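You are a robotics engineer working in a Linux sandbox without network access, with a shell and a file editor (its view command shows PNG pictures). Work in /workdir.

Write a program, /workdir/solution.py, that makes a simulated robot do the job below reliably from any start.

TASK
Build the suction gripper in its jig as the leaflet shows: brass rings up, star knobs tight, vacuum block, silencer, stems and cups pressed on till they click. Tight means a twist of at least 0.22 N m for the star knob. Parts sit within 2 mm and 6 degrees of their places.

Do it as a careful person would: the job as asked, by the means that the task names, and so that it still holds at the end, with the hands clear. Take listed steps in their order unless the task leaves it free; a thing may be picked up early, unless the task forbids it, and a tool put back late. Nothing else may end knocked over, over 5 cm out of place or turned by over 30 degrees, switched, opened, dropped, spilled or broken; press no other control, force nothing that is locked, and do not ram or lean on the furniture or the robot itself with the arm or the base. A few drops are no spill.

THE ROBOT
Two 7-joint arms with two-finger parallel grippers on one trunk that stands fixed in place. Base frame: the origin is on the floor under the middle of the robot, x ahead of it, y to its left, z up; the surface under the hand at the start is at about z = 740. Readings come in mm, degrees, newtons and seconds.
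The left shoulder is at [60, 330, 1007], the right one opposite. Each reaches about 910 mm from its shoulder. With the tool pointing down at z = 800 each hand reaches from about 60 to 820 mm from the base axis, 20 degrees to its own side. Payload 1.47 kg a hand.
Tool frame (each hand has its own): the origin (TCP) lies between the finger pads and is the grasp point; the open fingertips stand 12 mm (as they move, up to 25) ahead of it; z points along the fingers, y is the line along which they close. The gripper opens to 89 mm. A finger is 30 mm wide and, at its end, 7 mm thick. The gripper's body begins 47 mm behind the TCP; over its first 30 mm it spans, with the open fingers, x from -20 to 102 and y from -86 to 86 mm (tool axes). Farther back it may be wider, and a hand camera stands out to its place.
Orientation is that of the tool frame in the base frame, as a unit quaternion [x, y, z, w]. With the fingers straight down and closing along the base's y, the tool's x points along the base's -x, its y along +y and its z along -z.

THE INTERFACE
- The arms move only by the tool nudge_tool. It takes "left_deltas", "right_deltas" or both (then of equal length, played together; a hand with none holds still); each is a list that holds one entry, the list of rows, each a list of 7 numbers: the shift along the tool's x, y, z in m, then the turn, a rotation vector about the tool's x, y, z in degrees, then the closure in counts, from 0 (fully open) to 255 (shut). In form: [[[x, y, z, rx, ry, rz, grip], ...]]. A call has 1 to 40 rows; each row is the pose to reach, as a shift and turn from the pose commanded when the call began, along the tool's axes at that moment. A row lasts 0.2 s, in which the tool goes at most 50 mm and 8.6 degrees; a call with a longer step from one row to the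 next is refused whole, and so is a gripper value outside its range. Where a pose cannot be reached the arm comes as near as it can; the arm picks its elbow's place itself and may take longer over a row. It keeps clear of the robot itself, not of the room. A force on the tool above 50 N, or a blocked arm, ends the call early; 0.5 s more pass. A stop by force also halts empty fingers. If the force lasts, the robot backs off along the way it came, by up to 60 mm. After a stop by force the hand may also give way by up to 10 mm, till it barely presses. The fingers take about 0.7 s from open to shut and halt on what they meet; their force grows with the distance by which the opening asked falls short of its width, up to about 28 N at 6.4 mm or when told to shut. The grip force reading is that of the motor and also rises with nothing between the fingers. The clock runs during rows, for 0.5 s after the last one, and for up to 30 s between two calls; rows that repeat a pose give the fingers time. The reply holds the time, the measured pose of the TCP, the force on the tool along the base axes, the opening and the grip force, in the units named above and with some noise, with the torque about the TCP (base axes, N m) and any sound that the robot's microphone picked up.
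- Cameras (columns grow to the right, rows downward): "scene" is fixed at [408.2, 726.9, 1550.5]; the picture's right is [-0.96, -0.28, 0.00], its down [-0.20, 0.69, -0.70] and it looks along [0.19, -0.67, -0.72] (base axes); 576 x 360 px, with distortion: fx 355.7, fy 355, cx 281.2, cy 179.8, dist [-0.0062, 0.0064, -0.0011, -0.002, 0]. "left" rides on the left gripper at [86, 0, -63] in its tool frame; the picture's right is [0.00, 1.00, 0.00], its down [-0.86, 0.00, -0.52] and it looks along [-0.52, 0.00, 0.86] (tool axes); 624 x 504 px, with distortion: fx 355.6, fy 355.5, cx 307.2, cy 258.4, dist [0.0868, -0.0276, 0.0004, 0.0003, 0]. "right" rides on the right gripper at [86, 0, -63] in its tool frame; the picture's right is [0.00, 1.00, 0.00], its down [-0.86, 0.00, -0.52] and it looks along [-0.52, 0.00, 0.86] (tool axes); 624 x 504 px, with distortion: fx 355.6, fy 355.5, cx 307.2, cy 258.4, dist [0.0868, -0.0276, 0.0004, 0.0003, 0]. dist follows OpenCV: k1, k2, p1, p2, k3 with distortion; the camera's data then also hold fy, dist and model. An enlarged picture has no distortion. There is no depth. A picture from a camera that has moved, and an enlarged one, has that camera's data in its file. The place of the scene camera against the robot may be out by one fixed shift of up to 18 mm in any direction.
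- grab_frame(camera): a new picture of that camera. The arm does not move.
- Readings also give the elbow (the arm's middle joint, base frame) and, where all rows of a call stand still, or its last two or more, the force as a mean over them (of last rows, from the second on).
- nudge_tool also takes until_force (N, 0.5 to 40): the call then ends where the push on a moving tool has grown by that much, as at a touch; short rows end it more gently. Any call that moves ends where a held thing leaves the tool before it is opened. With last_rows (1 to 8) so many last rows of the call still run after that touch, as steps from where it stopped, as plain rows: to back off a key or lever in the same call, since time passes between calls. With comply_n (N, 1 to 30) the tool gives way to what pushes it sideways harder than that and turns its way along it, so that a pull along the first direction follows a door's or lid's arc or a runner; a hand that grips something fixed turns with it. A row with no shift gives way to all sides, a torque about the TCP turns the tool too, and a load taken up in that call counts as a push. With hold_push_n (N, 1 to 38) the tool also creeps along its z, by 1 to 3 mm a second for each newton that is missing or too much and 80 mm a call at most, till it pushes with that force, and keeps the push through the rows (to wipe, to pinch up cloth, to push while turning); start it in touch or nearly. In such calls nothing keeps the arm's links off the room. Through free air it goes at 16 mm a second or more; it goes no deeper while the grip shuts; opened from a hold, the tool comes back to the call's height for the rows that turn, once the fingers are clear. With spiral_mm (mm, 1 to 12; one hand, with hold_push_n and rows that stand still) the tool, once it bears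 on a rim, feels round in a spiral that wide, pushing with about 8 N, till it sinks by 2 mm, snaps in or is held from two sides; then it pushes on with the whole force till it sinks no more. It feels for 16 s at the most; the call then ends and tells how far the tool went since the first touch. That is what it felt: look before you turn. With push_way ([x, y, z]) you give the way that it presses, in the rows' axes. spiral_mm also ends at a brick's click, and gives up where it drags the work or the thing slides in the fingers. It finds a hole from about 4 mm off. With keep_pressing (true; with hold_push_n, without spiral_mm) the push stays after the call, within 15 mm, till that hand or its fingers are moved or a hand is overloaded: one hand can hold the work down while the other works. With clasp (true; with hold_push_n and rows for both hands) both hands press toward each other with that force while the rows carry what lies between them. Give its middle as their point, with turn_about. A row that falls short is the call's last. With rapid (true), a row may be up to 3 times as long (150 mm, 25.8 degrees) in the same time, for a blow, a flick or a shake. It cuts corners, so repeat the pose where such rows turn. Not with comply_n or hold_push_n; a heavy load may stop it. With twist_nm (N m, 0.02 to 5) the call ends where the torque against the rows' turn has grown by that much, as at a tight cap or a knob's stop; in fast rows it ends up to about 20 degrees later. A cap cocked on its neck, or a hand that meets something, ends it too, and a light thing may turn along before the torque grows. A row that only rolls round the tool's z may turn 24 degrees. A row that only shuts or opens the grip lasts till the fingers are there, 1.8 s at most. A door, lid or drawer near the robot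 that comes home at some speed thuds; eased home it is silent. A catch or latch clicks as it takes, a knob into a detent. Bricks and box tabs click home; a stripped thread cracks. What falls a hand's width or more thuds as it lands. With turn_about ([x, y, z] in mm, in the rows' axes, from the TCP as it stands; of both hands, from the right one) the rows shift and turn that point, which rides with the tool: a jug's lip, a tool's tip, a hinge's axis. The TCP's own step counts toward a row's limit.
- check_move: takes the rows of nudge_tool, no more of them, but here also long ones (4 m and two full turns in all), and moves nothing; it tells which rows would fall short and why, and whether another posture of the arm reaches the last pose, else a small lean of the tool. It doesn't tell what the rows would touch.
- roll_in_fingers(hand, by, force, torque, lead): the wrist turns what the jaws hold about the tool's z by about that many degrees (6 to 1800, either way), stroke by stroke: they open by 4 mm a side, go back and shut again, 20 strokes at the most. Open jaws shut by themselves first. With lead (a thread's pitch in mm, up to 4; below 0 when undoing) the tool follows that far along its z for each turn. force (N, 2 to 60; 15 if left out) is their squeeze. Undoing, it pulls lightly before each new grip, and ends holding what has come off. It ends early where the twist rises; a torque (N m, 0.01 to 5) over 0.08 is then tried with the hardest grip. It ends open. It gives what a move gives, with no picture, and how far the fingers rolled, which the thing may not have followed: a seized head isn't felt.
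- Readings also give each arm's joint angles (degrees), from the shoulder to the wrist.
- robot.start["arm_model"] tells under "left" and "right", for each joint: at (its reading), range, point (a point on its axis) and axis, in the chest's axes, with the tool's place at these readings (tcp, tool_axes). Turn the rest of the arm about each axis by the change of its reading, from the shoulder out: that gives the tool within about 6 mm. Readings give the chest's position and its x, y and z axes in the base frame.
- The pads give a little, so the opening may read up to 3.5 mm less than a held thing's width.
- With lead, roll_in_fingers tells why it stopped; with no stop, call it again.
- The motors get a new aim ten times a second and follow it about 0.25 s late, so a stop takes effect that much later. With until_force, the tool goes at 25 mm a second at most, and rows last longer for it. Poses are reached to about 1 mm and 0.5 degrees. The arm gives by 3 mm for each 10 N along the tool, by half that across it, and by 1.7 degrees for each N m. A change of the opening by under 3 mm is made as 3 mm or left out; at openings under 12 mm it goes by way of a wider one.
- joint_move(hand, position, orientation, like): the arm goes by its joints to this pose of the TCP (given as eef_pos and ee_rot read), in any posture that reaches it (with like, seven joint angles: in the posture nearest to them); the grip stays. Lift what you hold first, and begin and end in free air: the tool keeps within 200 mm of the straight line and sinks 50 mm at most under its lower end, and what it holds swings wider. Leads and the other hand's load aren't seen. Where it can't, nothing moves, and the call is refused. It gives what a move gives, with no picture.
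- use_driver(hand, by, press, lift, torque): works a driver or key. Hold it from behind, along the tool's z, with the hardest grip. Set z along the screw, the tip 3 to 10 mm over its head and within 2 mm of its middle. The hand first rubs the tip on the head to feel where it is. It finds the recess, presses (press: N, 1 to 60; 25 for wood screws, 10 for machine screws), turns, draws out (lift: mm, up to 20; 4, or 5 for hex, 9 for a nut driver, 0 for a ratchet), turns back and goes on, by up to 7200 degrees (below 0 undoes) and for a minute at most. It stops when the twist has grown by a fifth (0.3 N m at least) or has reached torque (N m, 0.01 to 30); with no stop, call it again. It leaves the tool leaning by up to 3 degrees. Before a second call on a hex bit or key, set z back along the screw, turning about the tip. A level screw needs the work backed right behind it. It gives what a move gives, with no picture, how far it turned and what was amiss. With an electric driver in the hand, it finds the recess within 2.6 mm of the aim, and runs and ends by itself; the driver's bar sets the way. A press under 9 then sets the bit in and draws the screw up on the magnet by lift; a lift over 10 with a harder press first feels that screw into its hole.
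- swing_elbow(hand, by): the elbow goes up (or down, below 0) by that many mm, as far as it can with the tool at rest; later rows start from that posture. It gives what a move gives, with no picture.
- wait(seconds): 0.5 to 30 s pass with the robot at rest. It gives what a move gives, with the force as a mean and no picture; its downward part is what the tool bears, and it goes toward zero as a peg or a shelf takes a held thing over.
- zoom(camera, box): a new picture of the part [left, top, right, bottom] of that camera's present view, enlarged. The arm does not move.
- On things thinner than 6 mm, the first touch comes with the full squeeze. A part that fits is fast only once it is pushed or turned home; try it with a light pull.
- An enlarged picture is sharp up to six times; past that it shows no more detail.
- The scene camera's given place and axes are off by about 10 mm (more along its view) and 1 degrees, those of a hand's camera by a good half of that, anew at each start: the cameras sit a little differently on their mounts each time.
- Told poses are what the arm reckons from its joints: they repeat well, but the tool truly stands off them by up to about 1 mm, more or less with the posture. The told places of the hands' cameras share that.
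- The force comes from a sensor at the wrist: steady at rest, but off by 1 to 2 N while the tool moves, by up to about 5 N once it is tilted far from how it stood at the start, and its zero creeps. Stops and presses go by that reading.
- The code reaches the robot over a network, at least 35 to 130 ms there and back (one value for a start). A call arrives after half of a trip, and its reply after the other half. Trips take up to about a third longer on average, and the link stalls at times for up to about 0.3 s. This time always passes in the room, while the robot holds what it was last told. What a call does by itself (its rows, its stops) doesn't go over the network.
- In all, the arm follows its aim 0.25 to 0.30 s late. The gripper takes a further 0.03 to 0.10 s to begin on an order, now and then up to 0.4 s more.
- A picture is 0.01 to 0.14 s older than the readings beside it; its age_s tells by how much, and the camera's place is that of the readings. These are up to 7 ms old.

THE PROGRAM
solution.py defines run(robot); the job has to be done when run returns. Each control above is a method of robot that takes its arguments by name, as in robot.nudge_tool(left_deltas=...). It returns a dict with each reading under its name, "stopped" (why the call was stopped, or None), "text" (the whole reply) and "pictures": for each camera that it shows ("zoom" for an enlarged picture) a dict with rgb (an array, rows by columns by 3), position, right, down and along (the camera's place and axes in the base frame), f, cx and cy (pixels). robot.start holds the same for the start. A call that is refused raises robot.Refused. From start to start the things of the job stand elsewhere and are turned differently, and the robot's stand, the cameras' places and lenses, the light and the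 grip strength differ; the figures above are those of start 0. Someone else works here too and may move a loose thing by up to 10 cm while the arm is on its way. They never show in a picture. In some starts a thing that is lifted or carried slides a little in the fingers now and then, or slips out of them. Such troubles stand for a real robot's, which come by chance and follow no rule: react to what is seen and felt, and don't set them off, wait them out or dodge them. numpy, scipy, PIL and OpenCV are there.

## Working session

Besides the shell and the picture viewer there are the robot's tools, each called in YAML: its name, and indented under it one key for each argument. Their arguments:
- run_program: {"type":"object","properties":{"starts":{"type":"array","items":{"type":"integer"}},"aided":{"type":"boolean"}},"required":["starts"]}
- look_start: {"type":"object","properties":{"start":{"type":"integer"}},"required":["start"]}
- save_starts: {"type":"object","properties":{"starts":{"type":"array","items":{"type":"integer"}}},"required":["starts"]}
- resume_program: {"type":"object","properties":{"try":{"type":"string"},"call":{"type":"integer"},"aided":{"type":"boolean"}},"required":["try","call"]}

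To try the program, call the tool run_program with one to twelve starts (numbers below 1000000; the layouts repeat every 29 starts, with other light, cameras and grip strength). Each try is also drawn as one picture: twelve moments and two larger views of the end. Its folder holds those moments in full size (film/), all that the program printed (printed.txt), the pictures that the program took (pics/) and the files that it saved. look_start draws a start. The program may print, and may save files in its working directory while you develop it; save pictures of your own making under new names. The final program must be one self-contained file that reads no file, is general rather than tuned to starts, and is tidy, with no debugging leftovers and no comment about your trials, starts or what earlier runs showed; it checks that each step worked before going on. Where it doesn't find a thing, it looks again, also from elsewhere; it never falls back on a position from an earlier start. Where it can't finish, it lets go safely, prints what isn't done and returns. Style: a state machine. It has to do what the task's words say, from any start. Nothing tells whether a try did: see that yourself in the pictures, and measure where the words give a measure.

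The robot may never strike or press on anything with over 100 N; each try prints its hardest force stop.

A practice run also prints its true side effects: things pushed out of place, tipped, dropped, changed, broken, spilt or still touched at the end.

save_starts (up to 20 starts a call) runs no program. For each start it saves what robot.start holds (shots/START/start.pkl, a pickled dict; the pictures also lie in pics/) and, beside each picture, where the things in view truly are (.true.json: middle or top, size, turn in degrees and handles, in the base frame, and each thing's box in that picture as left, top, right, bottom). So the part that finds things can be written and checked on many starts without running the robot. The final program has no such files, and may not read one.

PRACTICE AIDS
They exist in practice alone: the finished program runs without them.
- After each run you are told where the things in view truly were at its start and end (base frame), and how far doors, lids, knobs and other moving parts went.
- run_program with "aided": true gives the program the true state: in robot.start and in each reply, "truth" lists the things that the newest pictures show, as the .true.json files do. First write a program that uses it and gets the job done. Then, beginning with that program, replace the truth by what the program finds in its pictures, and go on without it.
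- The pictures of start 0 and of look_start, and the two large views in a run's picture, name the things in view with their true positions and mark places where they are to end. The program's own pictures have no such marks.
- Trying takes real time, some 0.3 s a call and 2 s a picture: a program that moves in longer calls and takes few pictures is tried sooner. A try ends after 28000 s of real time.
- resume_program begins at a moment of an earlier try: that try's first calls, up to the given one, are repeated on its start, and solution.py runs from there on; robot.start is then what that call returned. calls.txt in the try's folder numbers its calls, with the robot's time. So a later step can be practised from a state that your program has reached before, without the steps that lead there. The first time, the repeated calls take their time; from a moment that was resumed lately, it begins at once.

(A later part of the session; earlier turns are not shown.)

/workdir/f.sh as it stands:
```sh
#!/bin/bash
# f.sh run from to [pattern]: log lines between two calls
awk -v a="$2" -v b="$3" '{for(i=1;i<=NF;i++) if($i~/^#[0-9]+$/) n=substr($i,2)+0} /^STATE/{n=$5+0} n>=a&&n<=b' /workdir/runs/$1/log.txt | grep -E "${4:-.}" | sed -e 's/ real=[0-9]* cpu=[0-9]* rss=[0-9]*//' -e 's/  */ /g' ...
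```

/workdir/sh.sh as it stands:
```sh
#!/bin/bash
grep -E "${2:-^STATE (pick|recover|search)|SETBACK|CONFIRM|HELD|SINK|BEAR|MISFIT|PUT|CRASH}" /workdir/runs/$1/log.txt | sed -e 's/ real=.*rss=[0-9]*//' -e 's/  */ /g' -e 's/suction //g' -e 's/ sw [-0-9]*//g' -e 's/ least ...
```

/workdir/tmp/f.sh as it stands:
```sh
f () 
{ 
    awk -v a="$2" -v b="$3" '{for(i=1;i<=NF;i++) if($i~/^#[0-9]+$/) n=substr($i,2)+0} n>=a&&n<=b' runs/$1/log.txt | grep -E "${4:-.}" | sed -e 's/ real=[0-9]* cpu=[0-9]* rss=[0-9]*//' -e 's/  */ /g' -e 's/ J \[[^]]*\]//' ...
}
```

```bash
cd /workdir && cat src/c_vision.py
```

```text
# ------------------------------------------------------------------ vision

MOUNT = shift(86, 0, -63)
MOUNT[:3, :3] = np.array([[0, 1, 0], [-0.8558, 0, -0.5173], [-0.5173, 0, 0.8558]]).T
DIRECTIONS = 8


def resample(image, pixels):
    return cv2.remap(image, pixels.astype(np.float32), None, cv2.INTER_LINEAR, borderMode=cv2.BORDER_REPLICATE)


@dataclass(eq=False)
class Thing:
    """A thing at a pose; `quality` tells how well the pictures agree with that."""
    kind: Kind
    pose: np.ndarray
    quality: float = 0.0

    @property
    def shape(self):
        return self.kind.shape

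    @property
    def centre(self):
        return apply(self.pose, self.shape.centre)

    def distance(self, points):
        return self.shape.distance(apply(inv(self.pose), points))

    def hides(self, points, eye, grow=0.5):
        back = inv(self.pose)
        return self.shape.hides(apply(back, points), apply(back, eye), grow)


class Camera:
    """What is learnt about one hand camera: the error of its told place, and the mat's colour in it."""

    def __init__(self):
        self.correction = np.eye(4)
        self.mat = None

    def learn_colour(self, rgb):
        logs = np.log(cv2.GaussianBlur(rgb.astype(np.float32), (0, 0), 1.5) + 4)[::3, ::3].reshape(-1, 3)
        red, blue = logs[:, 0] - logs[:, 1], logs[:, 2] - logs[:, 1]
        green = (red < -0.08) & (red > -0.5) & (red + blue < -0.14) & (blue < 0.08) & (logs[:, 1] > 4)
        if green.mean() > 0.25 or self.mat is None:
            self.mat = np.median(logs[green if green.any() else ~green], axis=0)


class View:
    """One picture of a hand camera."""

    def __init__(self, picture, camera, opening):
        self.rgb = np.ascontiguousarray(picture['rgb'])
        self.camera = camera
        self.gripper = gripper_shape(round(opening))
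        self.told = shift(*picture['position'])
        axes = np.array([picture[name] for name in ('right', 'down', 'along')]).T
        self.told[:3, :3] = Rotation.from_matrix(axes).as_matrix()
        self.focal = np.array([picture['f'], picture.get('fy', picture['f'])])
        self.middle = np.array([picture['cx'], picture['cy']])
        self.wide = 'dist' in picture
        self.dist = picture['dist'] if self.wide else np.zeros(5)
        self.tool = self.told @ inv(MOUNT)
        soft = cv2.GaussianBlur(np.sqrt(self.rgb.astype(np.float32) / 255), (0, 0), 0.8)
        self.noise = float(np.median(np.linalg.norm(soft[::3, 2:] - soft[::3, :-2], axis=2))) / 2
        self.soft = (soft * 65000).astype(np.uint16)
        self.levels, self.tracked = {}, {}

    @property
    def pose(self):
        return self.told @ self.camera.correction

    @property
    def eye(self):
        return self.pose[:3, 3]

    def scale(self, point):
        """Pixels to the mm at a point."""
        return self.focal[0] / np.linalg.norm(point - self.eye)

    def rebase(self, move):
        """Take it that the hand truly stood elsewhere, by that move."""
        self.told, self.tool = move @ self.told, move @ self.tool

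    def pixels(self, points):
        """Pixels of points in the camera's frame."""
        depth = np.maximum(points[..., 2], 1e-3)
        x, y = np.clip(points[..., 0] / depth, -1.5, 1.5), np.clip(points[..., 1] / depth, -1.5, 1.5)
        k1, k2, p1, p2, _ = self.dist
        r2 = x * x + y * y
        k = 1 + k1 * r2 + k2 * r2 * r2
        bent = [x * k + 2 * p1 * x * y + p2 * (r2 + 2 * x * x), y * k + 2 * p2 * x * y + p1 * (r2 + 2 * y * y)]
        return self.middle + self.focal * np.stack(bent, -1)

    def sample(self, pixels):
        """The root of the smoothed colour, from 0 to 1, at a table of pixels."""
        return resample(self.soft, pixels) / np.float32(65000)

    def inside(self, pixels, border=3):
        return within(pixels, border, np.array(self.rgb.shape[1::-1]) - 1 - border)

    def behind_fingers(self, points, grow=1.5):
        back = inv(self.tool)
        lens = apply(back, self.eye)
        points = apply(back, points)
        return self.gripper.hides(points, lens + 30 * unit(points - lens)[:, None], grow)

    def shows(self, points, hiders=()):
        """Which points of the room lie in the picture with nothing before them."""
        seen = self.inside(self.pixels(apply(inv(self.pose), points))) & ~self.behind_fingers(points)
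        for thing in hiders:
            along = unit(points - self.eye)
            close = seen & (np.linalg.norm(np.cross(thing.centre - self.eye, along), axis=1) < thing.shape.radius + 2)
            seen[close] = ~thing.hides(points[close], self.eye)
        return seen

    def colours(self, rgb):
        """The colour classes, as bits, of smoothed pixel values."""
        logs = np.log(rgb + 4) - self.camera.mat
        a, b = logs[..., 0] - logs[..., 1] - 0.17, logs[..., 2] - logs[..., 1] - 0.09
        light = logs.max(-1)
        mat = (a < -0.085) & (a > -0.4) & (a + b < -0.15) & (b > -0.25) & (light > -1.3)
        classes = {MAT: mat,
                   GREY: (a > -0.11) & (a < 0.16) & (np.abs(b) < 0.2) & (a + b > -0.19) & (light > -0.9),
                   DARK: (np.abs(a) < 0.3) & (np.abs(b) < 0.3) & (light < -0.55) & ~mat,
                   RED: (a > 0.35) & (b > -0.45 * a),
                   ORANGE: (a > 0.3) & (b < -0.45 * a) & (b > -2.2 * a),
                   YELLOW: (a > 0) & (a < 0.55) & (b < -0.3) & (b < -1.5 * a),
                   BLUE: (b > 0.2) & (a < -0.03),
                   CREAM: (a > 0.02) & (a < 0.25) & (b < -0.1) & (b > -0.45) & (light > -0.3)}
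        return sum(mask.astype(np.uint8) * np.uint8(bit) for bit, mask in classes.items())

    def level(self, distance, grain):
        """The picture prepared for searching, with pixels of about `grain` mm at that distance."""
        shrink = 1.5 ** max(0, round(np.log(grain * self.focal[0] / distance) / np.log(1.5)))
        if shrink not in self.levels:
            self.levels[shrink] = Level(self, shrink)
        return self.levels[shrink]


class Level:
    """A shrunk, undistorted picture as colour classes and edge strength by direction."""

    def __init__(self, view, shrink):
        self.focal, self.middle = view.focal / shrink, view.middle / shrink
        self.size = np.round(np.array(view.rgb.shape[1::-1]) / shrink).astype(int)
        rays = self.rays(*np.indices(self.size[::-1]))
        source = view.pixels(rays).astype(np.float32)
        rgb = resample(cv2.GaussianBlur(view.rgb.astype(np.float32), (0, 0), 0.55 * shrink + 0.2), source)
        blocked = [view.behind_fingers(apply(view.pose, 200 * row), 2.0) for row in rays[1::3, 1::3]]
        self.valid = view.inside(source, 1) & (cv2.resize(np.array(blocked, np.uint8), tuple(self.size)) == 0)
        self.valid[[0, -1]] = self.valid[:, [0, -1]] = False
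        self.colours = view.colours(rgb) * self.valid
        soft = np.sqrt(rgb / 255)
        dx, dy = cv2.Sobel(soft, -1, 1, 0, scale=1 / 8), cv2.Sobel(soft, -1, 0, 1, scale=1 / 8)
        angles = np.linspace(0, np.pi, DIRECTIONS, endpoint=False, dtype=np.float32)
        across = np.stack([np.linalg.norm(dy * np.cos(t) - dx * np.sin(t), axis=2) for t in angles], -1)
        floor = float(0.004 + 1.5 * view.noise / shrink)
        strength = np.clip((across - 1.2 * np.roll(across, DIRECTIONS // 2, -1) - floor) / 0.025, 0, 1)
        crossing = np.minimum(*np.split(cv2.blur(strength, (15, 15)), 2, -1)).max(-1)
        self.corners = cv2.dilate(crossing, np.ones((5, 5))) > 0.035
        self.edges = (255 * (0.7 * cv2.dilate(strength, np.ones((3, 3))) + 0.3 * strength)).astype(np.uint8)

    def rays(self, v, u):
        return np.stack([*((np.array([u, v]).T - self.middle) / self.focal).T, np.ones(u.shape)], -1)

    def cells(self, points):
        uv = np.rint(self.middle + self.focal * points[..., :2] / np.maximum(points[..., 2:], 1e-3))
        uv = np.clip(uv, 0, self.size - 1).astype(np.int32)
        return uv[..., 1], uv[..., 0]


def thin(count, limit):
    return np.linspace(0, count - 1, min(count, limit)).astype(int)


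def visible_skin(shape, eye, limit):
    pick = np.flatnonzero(shape.colours)
    pick = pick[thin(len(pick), 3 * limit)]
    pick = pick[~shape.hides(shape.skin[pick], eye)]
    return shape.skin[pick], shape.colours[pick]


def sweep(view, shape, pose, offsets, grain, count=90):
    """Evidence, from -0.5 to 0.5, that the shape stands at the pose shifted by each of the offsets."""
    back = inv(view.pose)
    placed = back @ pose
    level = view.level(np.linalg.norm(apply(placed, shape.centre)), grain)
    eye = inv(placed)[:3, 3]
    points, tangents = shape.edges(eye)
    pick = thin(len(points), count)
    points, tangents = apply(placed, points[pick]), tangents[pick] @ placed[:3, :3].T
    flat = tangents[:, :2] * points[:, 2:] - points[:, :2] * tangents[:, 2:]
    direction = np.rint(np.arctan2(flat[:, 1], flat[:, 0]) * DIRECTIONS / np.pi).astype(int) % DIRECTIONS
    moves = (offsets @ back[:3, :3].T).astype(np.float32)[:, None]
    v, u = level.cells(points.astype(np.float32) + moves)
    evidence = ((level.edges[v, u, direction] / np.float32(255) - 0.3) * level.valid[v, u]).mean(1)
    skin, colours = visible_skin(shape, eye, 25)
    if len(skin):
        v, u = level.cells(apply(placed, skin).astype(np.float32) + moves)
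        evidence += 0.6 * ((((level.colours[v, u] & colours) > 0) - 0.7) * level.valid[v, u]).mean(1)
    return evidence


def match_edges(view, placed, points, tangents, reach):
    """For each edge point: the edge's normal in the picture, the nearest real edge and its strength."""
    pixels = view.pixels(apply(placed, points))
    along = unit(view.pixels(apply(placed, points + 0.1 * tangents)) - pixels)
    normals = np.c_[-along[:, 1], along[:, 0]]
    steps = np.arange(-np.ceil(2.5 * reach + 2), np.ceil(2.5 * reach + 2) + 0.1, 0.5)
    line = pixels[:, None] + normals[:, None] * steps[None, :, None]
    profile = sum(view.sample(line + side * along[:, None]) for side in (-1.5, 0, 1.5)) / 3
    slope, steps = np.linalg.norm(profile[:, 2:] - profile[:, :-2], axis=2), steps[1:-1]
    inner = slope[:, 1:-1]
    peaks = (inner > slope[:, :-2]) & (inner >= slope[:, 2:]) & (inner > 0.008 + 1.5 * view.noise)
    merit = peaks * np.minimum(inner, 0.05) * np.exp(-0.5 * (steps[1:-1] / reach) ** 2)
    best, rows = merit.argmax(1) + 1, np.arange(len(points))
    before, top, after = slope[rows, best - 1], slope[rows, best], slope[rows, best + 1]
    found = merit.max(1) > 0
    offsets = found * (steps[best] + 0.25 * (before - after) / np.minimum(before - 2 * top + after, -1e-6))
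    return normals, pixels + normals * offsets[:, None], offsets, found * np.minimum(top / 0.04, 1)


def visible_edges(view, thing, hiders):
    points, tangents = thing.shape.edges(apply(inv(thing.pose), view.eye))
    seen = view.shows(apply(thing.pose, points), hiders) if len(points) else np.zeros(0, bool)
    return points[seen], tangents[seen], seen.mean() if len(points) else 0.0


def adjust(things, views, model, spread, slack, hiders=()):
    """Fit the parameters x of model(x) -> (move of the things, move of the camera) to the pictures' edges."""
    spread = np.asarray(spread, float)
    x = np.zeros(len(spread))
    for stage, reach_mm in enumerate(slack * np.array([1, 0.7, 0.5, 0.35, 0.25, 0.15, 0.1])):
        moves = [model(x + 1e-3 * e) for e in [0 * x, *np.eye(len(x))]]
        residuals, slopes, scales = [], [], []
        for view, thing in itertools.product(views, things):
            placed = [inv(view.pose @ camera) @ move @ thing.pose for move, camera in moves]
            if stage in (0, 3):
                others = [Thing(t.kind, moves[0][0] @ t.pose) for t in things if t is not thing] + list(hiders)
                view.tracked[thing] = visible_edges(view, Thing(thing.kind, view.pose @ placed[0]), others)
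            points, tangents, _ = view.tracked[thing]
            if len(points) < 5:
                continue
            reach = max(1.2, reach_mm * view.focal[0] / np.linalg.norm(apply(placed[0], points).mean(0)))
            normals, targets, _, weights = match_edges(view, placed[0], points, tangents, reach)
            errors = np.array([dot(view.pixels(apply(p, points)) - targets, normals) * weights for p in placed])
            residuals.append(errors[0])
            slopes.append((errors[1:] - errors[0]).T / 1e-3)
            scales.append(np.full(len(points), max(reach / 2.5, 0.6)))
        if not residuals:
            break
        r, jacobian, scale = np.concatenate(residuals), np.vstack(slopes), np.concatenate(scales)
        step = np.zeros(len(x))
        for _ in range(6):
            w = 0.25 / (scale ** 2 + (r + jacobian @ step) ** 2)
            step = -np.linalg.solve(jacobian.T @ (jacobian * w[:, None]) + np.diag(spread ** -2.0),
                                    jacobian.T @ (w * r) + x / spread ** 2)
        x = x + step
    for view in views:
        view.tracked.clear()
    return model(x)


def fit(things, views, spread, slack=3.0, hiders=(), axes=UPRIGHT):
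    """The move that lays the things on the pictures; spread is its likely size along and about the axes."""
    pivot = axes.copy()
    pivot[:3, 3] = things[0].centre
    back = inv(pivot)
    return adjust(things, views, lambda x: (pivot @ small(x) @ back, UPRIGHT), spread, slack, hiders)[0]


def judge(thing, view, hiders=()):
    """How well the picture agrees with the thing (0 to 1), and how much of the thing it can show."""
    points, tangents, share = visible_edges(view, thing, hiders)
    if len(points) < 8:
        return 0.0, 0.0
    placed = inv(view.pose) @ thing.pose
    tolerance = max(1.0, 0.5 * view.scale(thing.centre))
    _, _, offsets, weights = match_edges(view, placed, points, tangents, tolerance)
    quality = np.mean((np.abs(offsets) < tolerance) * np.minimum(2 * weights, 1))
    skin, colours = visible_skin(thing.shape, inv(placed)[:3, 3], 60)
    seen = view.shows(apply(thing.pose, skin), hiders) if len(skin) else np.zeros(0, bool)
    if seen.sum() > 3:
        rgb = 255 * view.sample(view.pixels(apply(placed, skin[seen]))[None]) ** 2
        quality *= min(1.0, np.mean(view.colours(rgb) & colours[seen] > 0) / 0.8)
    return float(quality), share


def spots(view, level, mask, height):
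    """Where the rays of the marked pixels meet the level plane at that height."""
    rays = level.rays(*np.nonzero(mask)) @ view.pose[:3, :3].T
    rays = rays[rays[:, 2] < -0.45 * np.linalg.norm(rays, axis=1)]
    return view.eye + rays * ((height - view.eye[2]) / rays[:, 2:])


def key_spots(view, kind, height, pitch):
    """Grid points at which the picture has the colour and the corners to hold the middle of such a thing."""
    distance = (view.eye[2] - height) / max(-view.pose[2, 2], 0.5)
    level = view.level(distance, 1.2)
    reach = 2 * round(kind.key_reach * level.focal[0] / distance) + 1
    mask = cv2.dilate((level.colours & kind.key > 0).astype(np.uint8), np.ones((reach, reach))) > 0
    if kind.key & METAL:
< truncated lines 307-348 >
...< 10:
        return []
    x, y = np.meshgrid(*(np.arange(low, high, pitch) for low, high in zip(points.min(0)[:2], points.max(0)[:2])))
    plane = np.stack([x, y, height + 0 * x], -1)
    source = view.pixels(apply(inv(view.pose), plane))
    flat = view.sample(source).mean(2)
    fine = (flat - cv2.GaussianBlur(flat, (0, 0), 2.0)) * view.inside(source)
    u, v = np.meshgrid(*[pitch * np.arange(-20, 21)] * 2)
    yaws, evidence = np.arange(0, 180, 10), []
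    for yaw in np.radians(yaws):
        along, across = u * np.cos(yaw) + v * np.sin(yaw), v * np.cos(yaw) - u * np.sin(yaw)
        window = np.exp(-0.5 * ((along / 6) ** 2 + (across / 2.5) ** 2))
        window /= window.sum()
        waves = [cv2.filter2D(fine, -1, window * wave(2 * np.pi * along / spacing)) for wave in (np.cos, np.sin)]
        evidence.append(np.hypot(*waves) / (np.sqrt(np.abs(cv2.filter2D(fine ** 2, -1, window))) + 0.006))
    best = np.max(evidence, axis=0)
    peaks = (best > 0.17) & (best == cv2.dilate(best, np.ones((25, 25))))
    points, turns, marks = plane[peaks], yaws[np.array(evidence)[:, peaks].argmax(0)], best[peaks]
    start = resting(rest, kind.shape, support)
    order = [i for i in np.argsort(-marks) if allowed(view, points[[i]])[0]]
    return [(marks[i], shift(*points[i, :2]) @ turn(z=turns[i]) @ start) for i in order[:limit]]


def best_view(thing, views, hiders):
    """The picture that shows the thing best, if any shows enough of it."""
    shares = [visible_edges(view, thing, hiders)[2] for view in views]
    merits = [share ** 3 * view.scale(thing.centre) for view, share in zip(views, shares)]
    best = int(np.argmax(merits))
    return views[best] if shares[best] > 0.35 else None


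def settle(thing, view, hiders, slack=2.0, lift=0.1, lean=0.05):
    """The thing fitted to the picture; by default as one that rests on a level surface."""
    spread = (slack, slack, lift, lean, lean, 60 * slack / thing.shape.radius)
    result = Thing(thing.kind, fit([thing], [view], spread, slack, hiders) @ thing.pose)
    quality, share = judge(result, view, hiders)
    result.quality = quality * min(1.0, share / 0.6)
    return result


def sharpen(thing, view, turns, offsets):
    """The best of the thing's poses after one of the turns (about its middle) and one of the shifts."""
    poses = [about(thing.centre, move) @ thing.pose for move in turns]
    grain = max(0.6, thing.shape.radius / 90)
    evidence = np.array([sweep(view, thing.shape, pose, offsets, grain, 160) for pose in poses])
    row, column = np.unravel_index(evidence.argmax(), evidence.shape)
    return Thing(thing.kind, shift(*offsets[column]) @ poses[row])


def spun(thing, view):
    """A knob turned about its axis to where the picture shows its lobes; other things as they are."""
    if thing.kind is not KNOB:
        return thing
    turns = [turn(*thing.pose[:3, 2] * angle) for angle in range(-30, 30, 5)]
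    return sharpen(thing, view, turns, grid((-1, 0, 1), (-1, 0, 1), [0]))


def brass_up(arm, view, hiders):
    """A cross arm with its brass rings up or down, as the picture has it."""
    upright, warmth = (view.eye - arm.centre) @ arm.pose[:3, 2] > 0, []
    for x in (70, 40):
        points = apply(arm.pose, np.vstack([circle(x * s, 0, 12 * upright, 9.2, 2.0)[0] for s in SIDES]))
        points = points[view.shows(points, hiders)]
        if len(points) < 15:
            return arm
        red, _, blue = view.sample(view.pixels(apply(inv(view.pose), points))[None])[0].T
        warmth.append(np.median(red - blue))
    if (warmth[0] - warmth[1] > 0.06) == upright:
        return arm
    return Thing(ARM, arm.pose @ about(ARM.shape.centre, turn(x=180)), arm.quality)


def holes_shown(block, view, hiders):
    """From 1, if the picture has a block's holes where they should show, to -1 if it lacks them; 0 if none should."""
    points, tangents, _ = visible_edges(view, block, hiders)
    rim = within(points[:, :2], (-20, -6), (20, 6))
    if rim.sum() < 12 or abs(unit(view.eye - block.centre) @ block.pose[:3, 2]) < 0.3:
        return 0.0
    tolerance = 1.2 * view.scale(block.centre)
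    _, _, offsets, weights = match_edges(view, inv(view.pose) @ block.pose, points[rim], tangents[rim], tolerance)
    return 2 * np.mean((np.abs(offsets) < tolerance) & (weights > 0)) - 1


def holes_placed(block, view, hiders):
    """A vacuum block, whose four long faces differ by little but their holes, on the face that these tell."""
    options = [block]
    for angle in (90, 180, 270):
        rolled = Thing(BLOCK, block.pose @ about(BLOCK.shape.centre, turn(x=angle)))
        rolled = settle(rolled, view, hiders, 2.0, 1.0, 5.0)
        options.append(settle(grounded(rolled, view.eye, hiders), view, hiders, 1.0, 0.1, 1.0))
    return max(options, key=lambda t: t.quality + 0.4 * holes_shown(t, view, hiders) + 0.08 * (t is block))


def faced(thing, view, hiders):
    """A thing that looks much the same on another face, on the face that a close picture tells."""
    tell = {ARM: brass_up, BLOCK: holes_placed}.get(thing.kind)
    return tell(thing, view, hiders) if tell and thing.quality > 0.3 and view.scale(thing.centre) > 1.8 else thing


def grounded(thing, eye, others):
    """The thing slid along the line of sight till it lies on the bench or on another thing."""
    ray, skin = unit(thing.centre - eye), apply(thing.pose, thing.shape.skin)
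    near = [t for t in others if np.linalg.norm(t.centre - thing.centre) < t.shape.radius + thing.shape.radius]
    for step in np.arange(15, -15.1, -0.5):
        points = skin + step * ray
        if points[:, 2].min() > TABLE - 0.5 and all(t.distance(points).min() > -0.8 for t in near):
            return Thing(thing.kind, shift(*step * ray) @ thing.pose)
    return thing


def tumbled(thing, view, hiders):
    """The thing fitted to the picture as one that may lean on something."""
    leans, offsets = np.arange(-24, 25, 8), grid(np.arange(-4, 5), np.arange(-4, 5), [0])
    thing = sharpen(thing, view, [turn(*angles) for angles in grid(leans, leans, (-8, 0, 8))], offsets)
    thing = grounded(settle(thing, view, hiders, 2.5, 3.0, 6.0), view.eye, hiders)
    return settle(thing, view, hiders, 1.0, 0.1, 3.0)


def locate(thing, views, hiders):
    """A resting thing whose place is roughly known, fitted to the best picture; a lying one may be end for end."""
    view = best_view(thing, views, hiders)
    if view is None:
        return Thing(thing.kind, thing.pose, 0.0)
    standing = abs(thing.pose[2, 2]) > 0.9
    turns = [0] if standing and not thing.kind.period else np.arange(-2, 3) * 100 / thing.shape.radius
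    offsets = grid(np.arange(-7, 8), np.arange(-7, 8), [0])
    ends = (0,) if standing else (0, 180)
    starts = [sharpen(thing, view, [turn(z=end + a) for a in turns], offsets) for end in ends]
    options = [settle(spun(start, view), view, hiders) for start in (thing, *starts)]
    best = faced(max(options, key=lambda t: t.quality), view, hiders)
    if 0.2 < best.quality < 0.8 and view.scale(best.centre) > 3:
        leaning = max((tumbled(option, view, hiders) for option in options[1:]), key=lambda t: t.quality)
        leaning = faced(leaning, view, hiders)
        best = leaning if leaning.quality > max(best.quality + 0.12, 0.6) else best
    return best


@lru_cache(None)
def sketch(kind):
    """A long kind with few points on its long edges, which fit much the same however it is rolled."""
    shape = copy(kind.shape)
    keep = (np.abs(shape.tangents[:, 0]) < 0.7) | (np.arange(len(shape.points)) % 8 == 0)
    shape.points, shape.tangents = shape.points[keep], shape.tangents[keep]
    return replace(kind, shape=shape)


def askew(thing, view, hiders):
    """A long part fitted to a close picture as one that may lie across something, at any height, slope and roll."""
    def refined(start, angles, shifts):
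        ray, along = unit(start.centre - view.eye), start.pose[:3, 0]
        across = unit(np.cross(along, ray))
        turns = [turn(*ray * swing) @ turn(*across * slope) @ turn(*along * roll) for roll, slope, swing in angles]
        return sharpen(start, view, turns, shifts @ [along, across, ray])

    def rolled(roll):
        start = refined(given, grid(roll + 15 * three, range(-30, 31, 15), range(-4, 5, 2)),
                        grid(range(-18, 19, 3), range(-12, 13, 2), range(-30, 31, 15)))
        start = refined(start, grid(7 * three, range(-10, 11, 5), three),
                        grid(2 * three, range(-3, 4), range(-12, 13, 4)))
        return settle(start, view, hiders, 2.5, 5.0, 5.0)

    if not thing.kind.long or view.scale(thing.centre) < 1.75:
        return thing
    three, given = np.array([-1, 0, 1]), Thing(sketch(thing.kind), thing.pose)
    best = settle(given, view, hiders, 0.5)
    if best.quality < 0.75:
        best = max(best, *map(rolled, range(0, 360, 45)), key=lambda t: t.quality + 0.12 * (t is best))
    return faced(Thing(thing.kind, best.pose, best.quality), view, hiders)


def seated(thing, views, hiders):
    """A part that has been put in a seat, fitted to the pictures: as it should stand, or else high or leaning."""
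    lean, view = 60 / thing.shape.radius, views[-1]
    high = sharpen(thing, view, [UPRIGHT], grid([0], [0], np.arange(-8, 8.1, 0.5)))
    options = []
    for start, spread, slack, favour in ((thing, (1, 1, 0.01, 0.01, 0.01, 1), 2.0, 0.15),
                                         (high, (0.5, 0.5, 1.5, lean, lean, 1), 1.5, 0.05),
                                         (thing, (3, 3, 3, 3 * lean, 3 * lean, 3), 5.0, 0.0)):
        start = spun(start, view)
        seen = Thing(thing.kind, fit([start], views, spread, slack, hiders) @ start.pose)
        seen.quality = judge(seen, view, hiders)[0]
        options.append((seen.quality + favour, seen))
    return max(options, key=lambda option: option[0])[1]


def in_fingers(thing, views):
    """A held part fitted to the pictures: as it was gripped, or slid downward, or lying anyhow between the pads."""
    tool, view = views[0].tool, views[-1]

    def fitted(start, slide, swing, favour):
        spread = (slide, 0.3, slide, 0.5, swing, 5 if thing.kind is KNOB else 0.5)
        seen = Thing(thing.kind, fit([start], views, spread, 1.5, axes=tool) @ start.pose)
        seen.quality = judge(seen, view)[0]
        return seen.quality + favour, seen

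    def moved(start, offset, swing=0.0):
        return Thing(thing.kind, shift(*offset) @ about(start.centre, turn(*tool[:3, 1] * swing)) @ start.pose)

    def best():
        return max(options, key=lambda option: option[0])[1]

    options = [fitted(thing, 0.5, 2, 0.08)]
    if best().quality > 0.92:
        return best()
    ways = [-UP] if tool[2, 2] < -0.9 else [-UP, tool[:3, 2]]
    options += [fitted(moved(thing, way * length), 0.7, 2, 0.04) for way in ways for length in (1.5, 3, 4.5, 6, 8)]
    ray, swing = unit(thing.centre - view.eye), min(3, 100 / thing.shape.radius)
    across = np.cross(ray, tool[:3, 1])
    turns, offsets = [turn(*tool[:3, 1] * swing * k) for k in range(-8, 9)], np.outer(np.arange(-12, 12.1, 0.6), across)
    for depth in (-8, -4, 0, 4, 8, 12):
        start = sharpen(spun(moved(thing, ray * depth), view), view, turns, offsets)
        options.append(fitted(spun(start, view), 2, 4, 0.0))
    for _ in range(2):
        start = max((seen for _, seen in options), key=lambda seen: seen.quality)
        options += [fitted(moved(start, side * offset, side * lean), 2, 4, 0.0)
                    for side in SIDES for offset, lean in ((4 * ray, 0), (2.5 * across, 0), (0 * ray, 2 * swing))]
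    return best()


def search(kind, rest, views, known, allowed, support=TABLE, tries=4):
    """Things of a kind that lie a certain way in the pictures, apart from the known ones."""
    def free(view, points):
        keep = allowed(points)
        keep[keep] = view.shows(points[keep], known)
        return keep

    scouts = [view for view in views if view.wide == kind.long] or views
    guesser = rib_guesses if kind is STEM else guesses
    ranked = [(*guess, view) for view in scouts for guess in guesser(view, kind, rest, support, free, tries)]
    found = []
    for _, pose, view in sorted(ranked, key=lambda guess: -guess[0]):
        thing = Thing(kind, pose) if support == TABLE else grounded(Thing(kind, pose), view.eye, known)
        if len(found) < tries and all(np.linalg.norm(thing.centre - t.centre) > 0.5 * kind.shape.radius for t in found):
            found.append(locate(thing, views, known))
    return found


def overlap(a, b):
    if np.linalg.norm(a.centre - b.centre) > a.shape.radius + b.shape.radius:
        return False
    return bool(np.mean(b.distance(apply(a.pose, a.shape.skin)) < -1.0) > 0.08
                or np.linalg.norm(a.centre - b.centre) < 6)


def sweep_region(kind, views, middle, extent, yaws, grain):
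    """The best place for a large fixed thing within a region, by all the pictures together."""
    xs, ys = (np.arange(-e, e + 1, 1.7 * grain) for e in extent)
    offsets = np.array([(x, y, 0) for x in xs for y in ys])
    poses = [shift(middle[0], middle[1], TABLE) @ turn(z=yaw) for yaw in yaws]
    evidence = np.array([sum(sweep(view, kind.shape, pose, offsets, grain) for view in views) for pose in poses])
    row, column = np.unravel_index(evidence.argmax(), evidence.shape)
    return Thing(kind, shift(*offsets[column]) @ poses[row], float(evidence.max()))


def calibrate(camera, views, jig):
    """Learn how a camera truly sits on its hand from pictures of the jig; gives the jig's place."""
    def model(x):
        return jig.pose @ shift(x[6], x[7]) @ turn(z=x[8]) @ inv(jig.pose), small(x)

    def errors(x):
        move, correction = model(x)
        gaps = [apply(inv(view.pose @ correction) @ move @ jig.pose, corners) - seen for view, seen in sightings]
        return np.r_[np.ravel(gaps), x / spread]

    spread = np.array([6, 6, 6, 1, 1, 1, 20, 20, 3.0])
    jig = Thing(JIG, shift(*jig.pose[:2, 3], TABLE) @ turn(z=wrap(heading(jig.pose[:, 0]), 180)))
    corners, sightings = np.array([(x, y, 20) for x in (-50, 50) for y in (-100, 100)]), []
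    for view in views:
        rough = sweep_region(JIG, [view], jig.pose[:3, 3], (30, 30), heading(jig.pose[:, 0]) + np.arange(-4, 5, 2), 2.0)
        rough.pose = fit([rough], [view], (4, 4, 6, 1, 1, 2), 4.0) @ rough.pose
        if judge(rough, view)[0] > 0.45:
            sightings.append((view, apply(inv(view.pose) @ rough.pose, corners)))
    if len(sightings) < 3:
        return Thing(JIG, jig.pose, 0.0)
    move, correction = model(least_squares(errors, np.zeros(9), loss='soft_l1').x)
    for slack in (3.0, 1.5):
        jig, camera.correction = Thing(JIG, move @ jig.pose), camera.correction @ correction
        move, correction = adjust([jig], views, model, spread, slack)
    jig, camera.correction = Thing(JIG, move @ jig.pose), camera.correction @ correction
    jig.quality = float(np.median([judge(jig, view)[0] for view in views]))
    return jig
```

```bash
cd /workdir && cat src/b_models.py; cat tmp/dev.py; cat tmp/ed.py
```

```text
# ------------------------------------------------------------------ the things, in mm

SIDES = (-1, 1)
METAL = GREY | DARK


def lathe(profile, colour, ribs=(), bores=()):
    """A turned part from its (z, radius) profile."""
    cones = [(0, 0, z0, r0, z1, r1, colour) for (z0, r0), (z1, r1) in zip(profile, profile[1:]) if z1 > z0]
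    return Shape(cones=cones, rings=[(0, 0, z, r) for z, r in [*profile, *ribs]], bores=bores, step=1.0, grain=3.0)


def jig_shape():
    boxes = [(-61, 61, -129, 129, 0, 10, METAL), (-20, 20, -25, 25, 10, 14, BLUE)]
    lines = rectangle(-60.8, 60.8, -129, 129, 10) + rectangle(-19.7, 19.7, -25, 25, 26)
    lines += wireframe(-26.9, 26.9, -33.9, 33.9, 10, 26)
    for s in SIDES:
        y = 85 * s
        boxes += [(19.7 * s, 26.9 * s, -33.9, 33.9, 10, 26, BLUE), (-20, 20, 25 * s, 33.9 * s, 10, 26, BLUE),
                  (-9.9, 9.9, y - 9.9, y + 9.9, 10, 30, BLUE)]
        lines += wireframe(-9.9, 9.9, y - 9.9, y + 9.9, 10, 30)
        for x0, x1 in ((37.1, 46.9), (-37.1, -46.9)):
            boxes.append((x0, x1, y - 18.8, y + 18.8, 10, 49.8, BLUE))
            lines += rectangle(x0, x1, y - 18.8, y + 18.8, 10) + uprights(x0, x1, y - 18.8, y + 18.8, 10, 56)
            lines += [((x, y - 13.3, 49.8), (x, y + 13.3, 49.8)) for x in (x0, x1)]
            for k in SIDES:
                boxes.append((x0, x1, y + 13.3 * k, y + 18.8 * k, 49.8, 56, BLUE))
                lines += [((x0, y + k * side, z), (x1, y + k * side, z)) for side, z in ((18.8, 56), (13.3, 49.8))]
    return Shape(boxes, lines=lines, step=3.0)


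def rack_shape():
    boxes = [(-16.5, 16.5, -88, 88, 0, 14, CREAM), (-9, 9, -103, 103, 0, 3, 0)]
    rings = [(0, y, 14, 6.5) for y in (-36, 0, 36, 72)] + [(0, -68, 14, 5)]
    return Shape(boxes, lines=rectangle(-16.5, 16.5, -88, 88, 14), rings=rings, step=3.0)


def bin_shape():
    boxes = [(-115, 117, -72, 72, 0, 30, YELLOW), (-120, 117, -75, 75, 30, 82, YELLOW),
             (-50, 117, -75, 75, 82, 125, YELLOW)]
    lines = [((-114, -70, 0), (-114, 70, 0)), ((-120, -61, 80), (-120, 61, 80))]
    for s in SIDES:
        boxes.append((-120, -50, 58 * s, 75 * s, 82, 125, YELLOW))
        lines += [((-114, 70 * s, 0), (-118, 75 * s, 125)), ((-118, 75 * s, 125), (-60, 75 * s, 125))]
    return Shape(boxes, lines=lines, step=5.0, grain=10.0, see_through=True)


def leaflet_shape():
    """The leaflet on its stand; the origin is the middle of its lower edge."""
    def face(y, s):
        return 0.5 * s, y, 0.866 * s

    heights = (0, 6, 14, 24, 40, 60, 85, 115, 150, 190, 230, 265)
    boxes = [(0.577 * z0 - 1, 193, -211, 211, z0, z1, 0) for z0, z1 in zip(heights, heights[1:])]
    lines = [(face(y, 3), face(y, 188)) for y in (-210, -201, 0, 201, 210)]
    lines += [(face(y, 99), face(y, 188)) for y in (-100, 100)]
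    lines += [(face(-201, s), face(201, s)) for s in (2, 11, 98, 187)]
    return Shape(boxes, lines=lines, step=8.0, grain=12.0, see_through=True)


def beam_shape():
    bar, foot = (-114.8, 114.8, -12.6, 12.6, 15.7, 35.8), (-24.4, 24.4, -17.9, 17.9, 0, 15.7)
    pegs = [(x * s, r, z) for s in SIDES for x, r, z in ((85, 3.85, 58), (15, 2.9, 42))]
    return Shape([(*bar, METAL), (*foot, ORANGE)], cones=[(x, 0, 35.8, r, z - 1, r, METAL) for x, r, z in pegs],
                 lines=wireframe(*bar) + wireframe(*foot), rings=[(x, 0, z, r - 0.85) for x, r, z in pegs])


def arm_shape():
    bar = (-85, 85, -12.5, 12.5, 0.3, 11.7)
    rings = [(70 * s, 0, 12, r) for s in SIDES for r in (7.3, 11)] + [(0, 0, 12, 5.3)]
    shape = Shape([(*bar, METAL)], lines=wireframe(*bar), rings=rings, step=1.5)
    ringed = (shape.skin[:, 2] > 11.6) & (np.hypot(np.abs(shape.skin[:, 0]) - 70, shape.skin[:, 1]) < 13)
    shape.colours[ringed] = 0
    brass = np.vstack([circle(70 * s, 0, 12, 9.2, 1.0)[0] for s in SIDES])
    shape.skin = np.vstack([shape.skin, brass])
    shape.colours = np.r_[shape.colours, np.full(len(brass), YELLOW | CREAM)]
    return shape


def knob_shape():
    t = np.radians(np.arange(0, 360, 5))
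    r = 17.8 + 1.3 * np.cos(6 * t)
    lines = [line for z, inset in ((8.4, 0), (21.3, 0), (22, 0.7))
             for line in loop(np.c_[(r - inset) * np.cos(t), (r - inset) * np.sin(t), z + 0 * t])]
    lobes = [(13.6 * np.cos(a), 13.6 * np.sin(a), 8.4, 5.3, 21.4, 5.3, ORANGE) for a in t[::12]]
    return Shape(cones=[(0, 0, 0, 8.9, 8.4, 8.9, ORANGE)], cores=[(0, 0, 8.4, 16.3, 21.4, 16.3, ORANGE), *lobes],
                 lines=lines, rings=[(0, 0, 21.5, 4.35), (0, 0, 0, 4.7), (0, 0, 0, 8.9)])


def block_shape():
    body = (-24, 24, -12.95, 12.95, 0.15, 23.85)
    rings = [(0, 0, 23.9, 5), (-15, 0, 0, 4), (15, 0, 0, 4)]
    return Shape([(*body, BLUE), (-30, 30, -4, 4, 10, 18, YELLOW)], lines=wireframe(*body), rings=rings, step=1.2)


def silencer_shape():
    return lathe([(0, 2.5), (1.5, 4), (10, 4), (10, 8), (36.4, 8), (38, 6.4)], GREY)


def stem_shape():
    profile = [(0, 4.8), (1.2, 6), (11.5, 6), (11.5, 9), (17.5, 9), (17.5, 6.8), (36.5, 6.8), (36.5, 8),
               (40.5, 8), (40.5, 3.5), (47.9, 3.5), (49, 2.4)]
    return lathe(profile, 0, ribs=[(z, 6.8) for z in (20.5, 22.5, 26.5, 28.5, 32.5, 34.5)])


def cup_shape():
    profile = [(0, 9), (9, 9), (12, 12.5), (15, 9.7), (22, 14.9)]
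    return lathe(profile, RED, ribs=[(22, 13.9)], bores=[(0, 0, 15.8, 3.6)])


@lru_cache(None)
def gripper_shape(opening):
    """Fingers, body, camera and wrist in the tool frame, at a whole number of mm of opening."""
    half, tip = opening / 2, fingertip(opening)
    knuckle = np.interp(opening, (0, 19, 44, 89), (54, 61, 72, 86))
    boxes = [(-24, 24, -51, 51, -100, -42, 0), (-36, 36, -51, 51, -150, -100, 0), (-57, -24, -30, 30, -120, -78, 0),
             (20, 100, -20, 20, -130, -80, 0), (70, 96, -14, 14, -104, -65, 0), (70, 108, -14, 14, -104, -80, 0)]
    for s in SIDES:
        boxes += [(-15, 15, half * s, (half + 7) * s, tip - 13, tip, 0),
                  (-15, 15, half * s, (half + 12) * s, tip - 38, tip - 13, 0),
                  (-17, 17, half * s, (half + 26) * s, tip - 56, tip - 36, 0),
                  (-19, 19, min(half, 25) * s, knuckle * s, -95, tip - 52, 0)]
    return Shape(boxes, cores=[(0, 0, -295, 46, -150, 44, 0)], grain=12.0)


def fingertip(opening):
    """How far the fingertips stand ahead of the TCP."""
    return float(np.interp(opening, (0, 19, 44, 68, 89), (24.5, 25, 23.5, 19, 12)))


@dataclass
class Pinch:
    """A way to take a part: the pads close on `centre` along `axis` (None: any diameter), `width` apart.

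    The fingers go down to `depth` below the centre; the face that they press on reaches `face` above it.
    """
    centre: tuple
    axis: tuple
    width: float
    depth: float
    face: float = 0.0
    cost: float = 0.0


@dataclass(eq=False)
class Kind:
    """A kind of thing, which looks the same every `period` degrees about its z (0: it is round).

    Its middle lies within `key_reach` of something of the colour `key`. `rests` are the ways it can lie,
    the handiest first. It enters its seat by `entry`, and stands `proud` of it until it is fastened;
    for that the fingertips come down to the height `top`, `work_opening` apart.
    """
    name: str
    shape: Shape
    period: float = 360.0
    key: int = 0
    key_reach: float = 0.0
    rests: tuple = ()
    pinches: tuple = ()
    entry: float = 0.0
    proud: float = 0.0
    top: float = 0.0
    work_opening: float = 0.0
    grip_opening: float = 0.0

    @property
    def keyed(self):
        """Whether its turn matters in its seat."""
        return self.period == 180

    @property
    def long(self):
        return self.shape.radius > 60


def lying(height, angle, spin=0.0):
    return shift(z=height) @ turn(y=angle) @ turn(z=spin)


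JIG = Kind('jig', jig_shape(), 180, BLUE)
RACK = Kind('rack', rack_shape())
BIN = Kind('bin', bin_shape())
LEAFLET = Kind('leaflet', leaflet_shape())
BEAM = Kind('main beam', beam_shape(), 180, ORANGE, 20, rests=(UPRIGHT, lying(21.4, 105, 90)),
            pinches=(*(Pinch((x, 0, 26), Y, 25, 9, 10, abs(x) / 25) for x in (0, -25, 25, -50, 50)),
                     *(Pinch((x, 0, 26), Z, 20, 2, 10, 2.0) for x in (-50, 50))),
            entry=12, top=90)
ARM = Kind('cross arm', arm_shape(), 180, METAL, 6, rests=(UPRIGHT, lying(12.5, 90, 90)),
           pinches=(*(Pinch((x, 0, 6), Y, 25, 4, 6, abs(x) / 30) for x in (0, -18, 18, -40, 40, -66, 66)),
                    *(Pinch((x, 0, 6), Z, 11.5, 2, 10, 2.0) for x in (0, -35, 35))),
           entry=22, top=50)
KNOB = Kind('star knob', knob_shape(), 60, ORANGE, 6, rests=(UPRIGHT, lying(19, 90), lying(5.2, 36), lying(22, 180)),
            pinches=(Pinch((0, 0, 15), None, 38, 7, 6), Pinch((0, 0, 11), Z, 22, 7, 6, 1.0)),
            entry=10.3, proud=7.3, top=9.5, work_opening=52)
BLOCK = Kind('vacuum block', block_shape(), 180, BLUE, 6, rests=(UPRIGHT, lying(13, 90, 90), lying(24, 180)),
             pinches=(*(Pinch((x, 0, 12), Y, 26, 8, 10, abs(x) / 20) for x in (0, -12, 12)),
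                      Pinch((0, 0, 14), X, 60, 10, 0, 1.5), Pinch((0, 0, 12), Z, 24, 8, 10, 1.0)),
             entry=6, proud=1, top=24, work_opening=14)
SILENCER = Kind('silencer', silencer_shape(), 0, GREY, 0, rests=(lying(8, 90), lying(38, 180)),
                pinches=(Pinch((0, 0, 27), None, 16, 6.5, 2), Pinch((0, 0, 33), None, 16, 6.5, 2, 0.3),
                         Pinch((0, 0, 17), None, 16, 6.5, 2, 0.3), Pinch((0, 0, 19), Z, 38, 6.5, 0, 1.0)),
                entry=10, proud=1.5, top=38)
STEM = Kind('cup stem', stem_shape(), 0, rests=(lying(9.6, 92.4),),
            pinches=(Pinch((0, 0, 15), None, 18, 7.5), Pinch((0, 0, 38.5), None, 16, 6.5, 0, 2.0),
                     Pinch((0, 0, 24.5), Z, 49, 7, 0, 1.0)),
            entry=11.5, proud=1.5, top=49)
CUP = Kind('suction cup', cup_shape(), 0, RED, 4, rests=(UPRIGHT, lying(8.8, 75), lying(22, 180)),
           pinches=(Pinch((0, 0, 20), None, 30, 10), Pinch((0, 0, 12), None, 30, 9, 0, 1.5)),
           entry=8.5, proud=1.5, top=22, work_opening=10, grip_opening=19)
import sys,glob,pickle,json,time,os
from PIL import Image
for _f in sorted(glob.glob('/workdir/src/[a-z]_*.py')):
    exec(compile(open(_f).read(),_f,'exec'))
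np.set_printoptions(suppress=True,precision=2,linewidth=200)
def loadview(f,cams):
    r=pickle.load(open(f,'rb')); p=list(r['pictures'].values())[0]
    r.setdefault('side','right'); v=View(p,cams[r['side']],r['tool'][2]); v.r=r; v.name=os.path.basename(f)[:-4]; v.side=r['side']
    if 'dist' in p: v.camera.learn_colour(v.rgb)
    return v
def startviews(s,cams):
    d=pickle.load(open(f'/workdir/shots/{s}/start.pkl','rb')); out=[]
    for c in ('left','right'):
        v=View(d['pictures'][c],cams[c],d[c+'_opening']); v.camera.learn_colour(v.rgb); v.side=c; v.name='start'+c; out.append(v)
    return out
def draw(v,things,sc=1,im=None):
    im=cv2.resize(v.rgb if im is None else im,None,fx=sc,fy=sc,interpolation=cv2.INTER_LINEAR)
    for t in things:
        P,Tn,_=visible_edges(v,t,[o for o in things if o is not t])
        if len(P)<3: continue
        M=inv(v.pose)@t.pose
        tol=max(1.0, 0.5*v.focal[0]/np.linalg.norm(apply(M,t.shape.centre)))
        _,_,off,w=match_edges(v,M,P,Tn,tol)
        for (a,b),o,k in zip((v.pixels(apply(M,P))+.5)*sc-.5,off,w):
            im[int(round(b)),int(round(a))]=(0,255,0) if abs(o)<tol and k>0 else (255,0,255)
    return im
PAL={MAT:(0,110,0),DARK:(40,40,90),GREY:(170,170,170),CREAM:(255,255,180),YELLOW:(255,255,0),ORANGE:(255,130,0),RED:(255,0,0),BLUE:(0,80,255)}
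def classes(v,dist=400):
    L=v.level(dist,1.2); im=np.zeros((*L.colours.shape,3),np.uint8)
    for b,c in PAL.items(): im[(L.colours&b)>0]=c
    im[~L.valid]=(90,0,90); return im
def save(ims,cols,f='/workdir/tmp/m.png',sc=1):
    H=max(i.shape[0] for i in ims);W=max(i.shape[1] for i in ims)
    o=np.zeros((H*((len(ims)+cols-1)//cols),W*cols,3),np.uint8)
    for k,i in enumerate(ims): o[k//cols*H:k//cols*H+i.shape[0],k%cols*W:k%cols*W+i.shape[1]]=i
    if sc!=1: o=cv2.resize(o,None,fx=sc,fy=sc,interpolation=cv2.INTER_AREA)
    Image.fromarray(o).save(f)
def truth(s):
    T={}
    for c in ('scene','left','right'):
        for t in json.load(open(f'/workdir/shots/{s}/pics/000_{c}.true.json'))['things']: T[(t['name'],tuple(t['centre']))]=t
    return list(T.values())
def loadv(f,cams):
    r=pickle.load(open(f,'rb')); p=dict(r['pic']); p['rgb']=cv2.imdecode(r['enc'],1)
    v=View(p,cams[r['side']],r['opening']); v.r=r; v.name=os.path.basename(f)[:-4]; v.side=r['side']
    if 'dist' in p: v.camera.learn_colour(v.rgb)
    return v
def loadrun(d,idx=None):
    cams={'left':Camera(),'right':Camera()}
    fs=sorted(glob.glob(d+'/v*.pkl'))
    if idx is not None: fs=[fs[i] for i in idx]
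    return cams,[loadv(f,cams) for f in fs]
def survey(s):
    cams,V=loadrun(f'/workdir/runs/015_start{s}')
    c=pickle.load(open(f'/workdir/tmp/cal{s}.pkl','rb'))
    for k in c: cams[k].correction=c[k][0]
    return cams,V,Thing(JIG,c['right'][1])
def survey2(s,run='016'):
    cams,V=loadrun(f'/workdir/runs/{run}_start{s}',range(28)); f=f'/workdir/tmp/cal{run}_{s}.pkl'
    if not os.path.exists(f):
        anyw=lambda P:(P[:,0]>200)&(P[:,0]<1000)&(abs(P[:,1])<700)
        jig=max((t for v in V[:2] for t in search(JIG,UPRIGHT,[v],[],anyw,tries=2)),key=lambda t:t.quality); out={}
        for side,vs in (('right',V[2:7]),('left',V[15:20])):
            j=calibrate(cams[side],vs,jig); out[side]=(cams[side].correction,j.pose)
        pickle.dump(out,open(f,'wb'))
    c=pickle.load(open(f,'rb'))
    for k in c: cams[k].correction=c[k][0]
    return cams,V,Thing(JIG,c['right'][1])
KINDS={k.name:k for k in (JIG,RACK,BIN,LEAFLET,*PARTS)}
def lv(run,i):
    "one saved view with its camera state"
    f=f'/workdir/runs/{run}/v{i:03d}.pkl'; r=pickle.load(open(f,'rb')); c=Camera(); c.correction=r['corr']; c.mat=r['mat']
    p=dict(r['pic']); p['rgb']=cv2.imdecode(r['enc'],1); v=View(p,c,r['opening']); v.r=r; v.side=r['side']; v.name=f'{run}/{i}'
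    return v
def benchof(d):
    B=Bench(); B.mat=d['mat']
    for n,p,q in d['things']:
        t=Thing(KINDS[n],p.copy(),q)
        if t.kind is JIG: B.jig=t
        elif t.kind in PARTS: B.loose.append(t)
        else: B.fixtures.append(t)
    for s,(p,f,dn) in zip(B.seats,d['seats']):
        s.part=None if p is None else Thing(s.kind,p.copy()); s.fastened,s.done=f,dn
    return B
def heldof(v):
    h=v.r['held']
    return [] if not h else [Thing(KINDS[h[0]],v.tool@h[1])]
def crop(v,things,target,size,out=620,dots=True):
    "magnified crop round a point, with the things' edges"
    c=v.pixels(apply(inv(v.pose),target)); d=np.linalg.norm(v.eye-target); h=size/2*v.focal[0]/d; sc=out/(2*h)
    M=np.array([[sc,0,out/2-sc*c[0]],[0,sc,out/2-sc*c[1]]])
    im=cv2.warpAffine(v.rgb,M,(out,out),flags=cv2.INTER_CUBIC); im=(255*(im/255.)**0.7).astype(np.uint8)
    for t in things if dots else []:
        P,Tn,_=visible_edges(v,t,[o for o in things if o is not t])
        for a,b in v.pixels(apply(inv(v.pose)@t.pose,P))@M[:,:2].T+M[:,2]:
            cv2.circle(im,(int(round(a)),int(round(b))),1,(0,255,0),-1)
    return im
def sub(f,a,b,n=1):
    f='/workdir/src/'+f; s=open(f).read(); assert s.count(a)>=1,(f,a); open(f,'w').write(s.replace(a,b) if n==0 else s.replace(a,b,n))
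def between(f,a,b,new):
    f='/workdir/src/'+f; s=open(f).read(); i=s.index(a); j=s.index(b,i) if b else len(s); open(f,'w').write(s[:i]+new+s[j:])
A,M,V,D,B,P,G='a_geom.py b_models.py c_vision.py d_arm.py e_bench.py f_plan.py g_task.py'.split()
```

```bash
cd /workdir && ./f.sh 041_start4 116 150 'view|STATE|GOT|LETGO' | head -50; echo; W=170 ./sh.sh 041_start2 'LETGO|GOT|^STATE (recover|search|finish|set_down)|SETBACK' | head -30
```

```text
 LETGO cross arm u 0.31 at [ 19.1 -26.3 143.2]
STATE recover t=233.1 call 118 Dropped('let go on purpose')
STATE search t=236.0 call 120 
 view 45 left 
 view 46 left zoom
 view 47 left zoom
 GOT cross arm [-256.1 10.8 -18.5] up -0.82 q 0.65 truth d [319.1 -8.5 40.5] tilt 99
STATE choose t=237.7 call 124 
STATE pick t=237.7 call 124 cross arm l at [610. 226. 746.] q 0.96 tilt 0 w 25/37 sw 0 cost 0.0 least 1.0 -> seat [ 471. -185. 790.] tilt 0 op 37 sw 0 cost 1.0
 view 48 left 
 view 49 left zoom
STATE insert t=271.4 call 132 
 view 50 left 
 view 51 left zoom
STATE inspect t=287.2 call 140 
 view 52 left 
 view 53 left zoom
STATE choose t=292.2 call 144 
STATE search t=292.2 call 144 
 view 54 left 
 view 55 left zoom
 view 56 left zoom
 GOT cross arm [-245.5 36.1 20. ] up 0.02 q 0.81 truth d [ 242.5 -120.8 36. ] tilt 0
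STATE choose t=296.8 call 148 
STATE pick t=296.8 call 148 cross arm r at [226. -64. 760.] q 0.81 tilt 1 w 12/24 sw 0 cost 2.0 least 1.0 -> SPOT [352. -80. 940.] tilt 5 op 24 sw 0 cost 9.4

STATE search t=50.1 call 42 
 LETGO main beam u 0.20 at [-68.7 82.9 117.6]
STATE recover t=98.5 call 54 Dropped('let go on purpose')
STATE search t=101.4 call 56 
 GOT main beam [-90.9 114.1 28.5] up 1.00 q 0.74 truth d [0.9 0.1 0.5] tilt 0
STATE set_down t=166.2 call 91 
 LETGO cross arm u 0.25 at [ 46.2 -21.8 125.4]
STATE recover t=199.8 call 108 Dropped('let go on purpose')
STATE search t=202.6 call 110 
 GOT cross arm [-207.3 -3.4 38.5] up 0.61 q 0.75 truth d [273.4 11.4 -6.5] tilt 162
STATE search t=276.0 call 141 
 GOT cross arm [-248.8 -20.7 33.6] up 0.02 q 0.63 truth d [249.9 -64.3 22.4] tilt 0
STATE finish t=2575.4 call 893 
```

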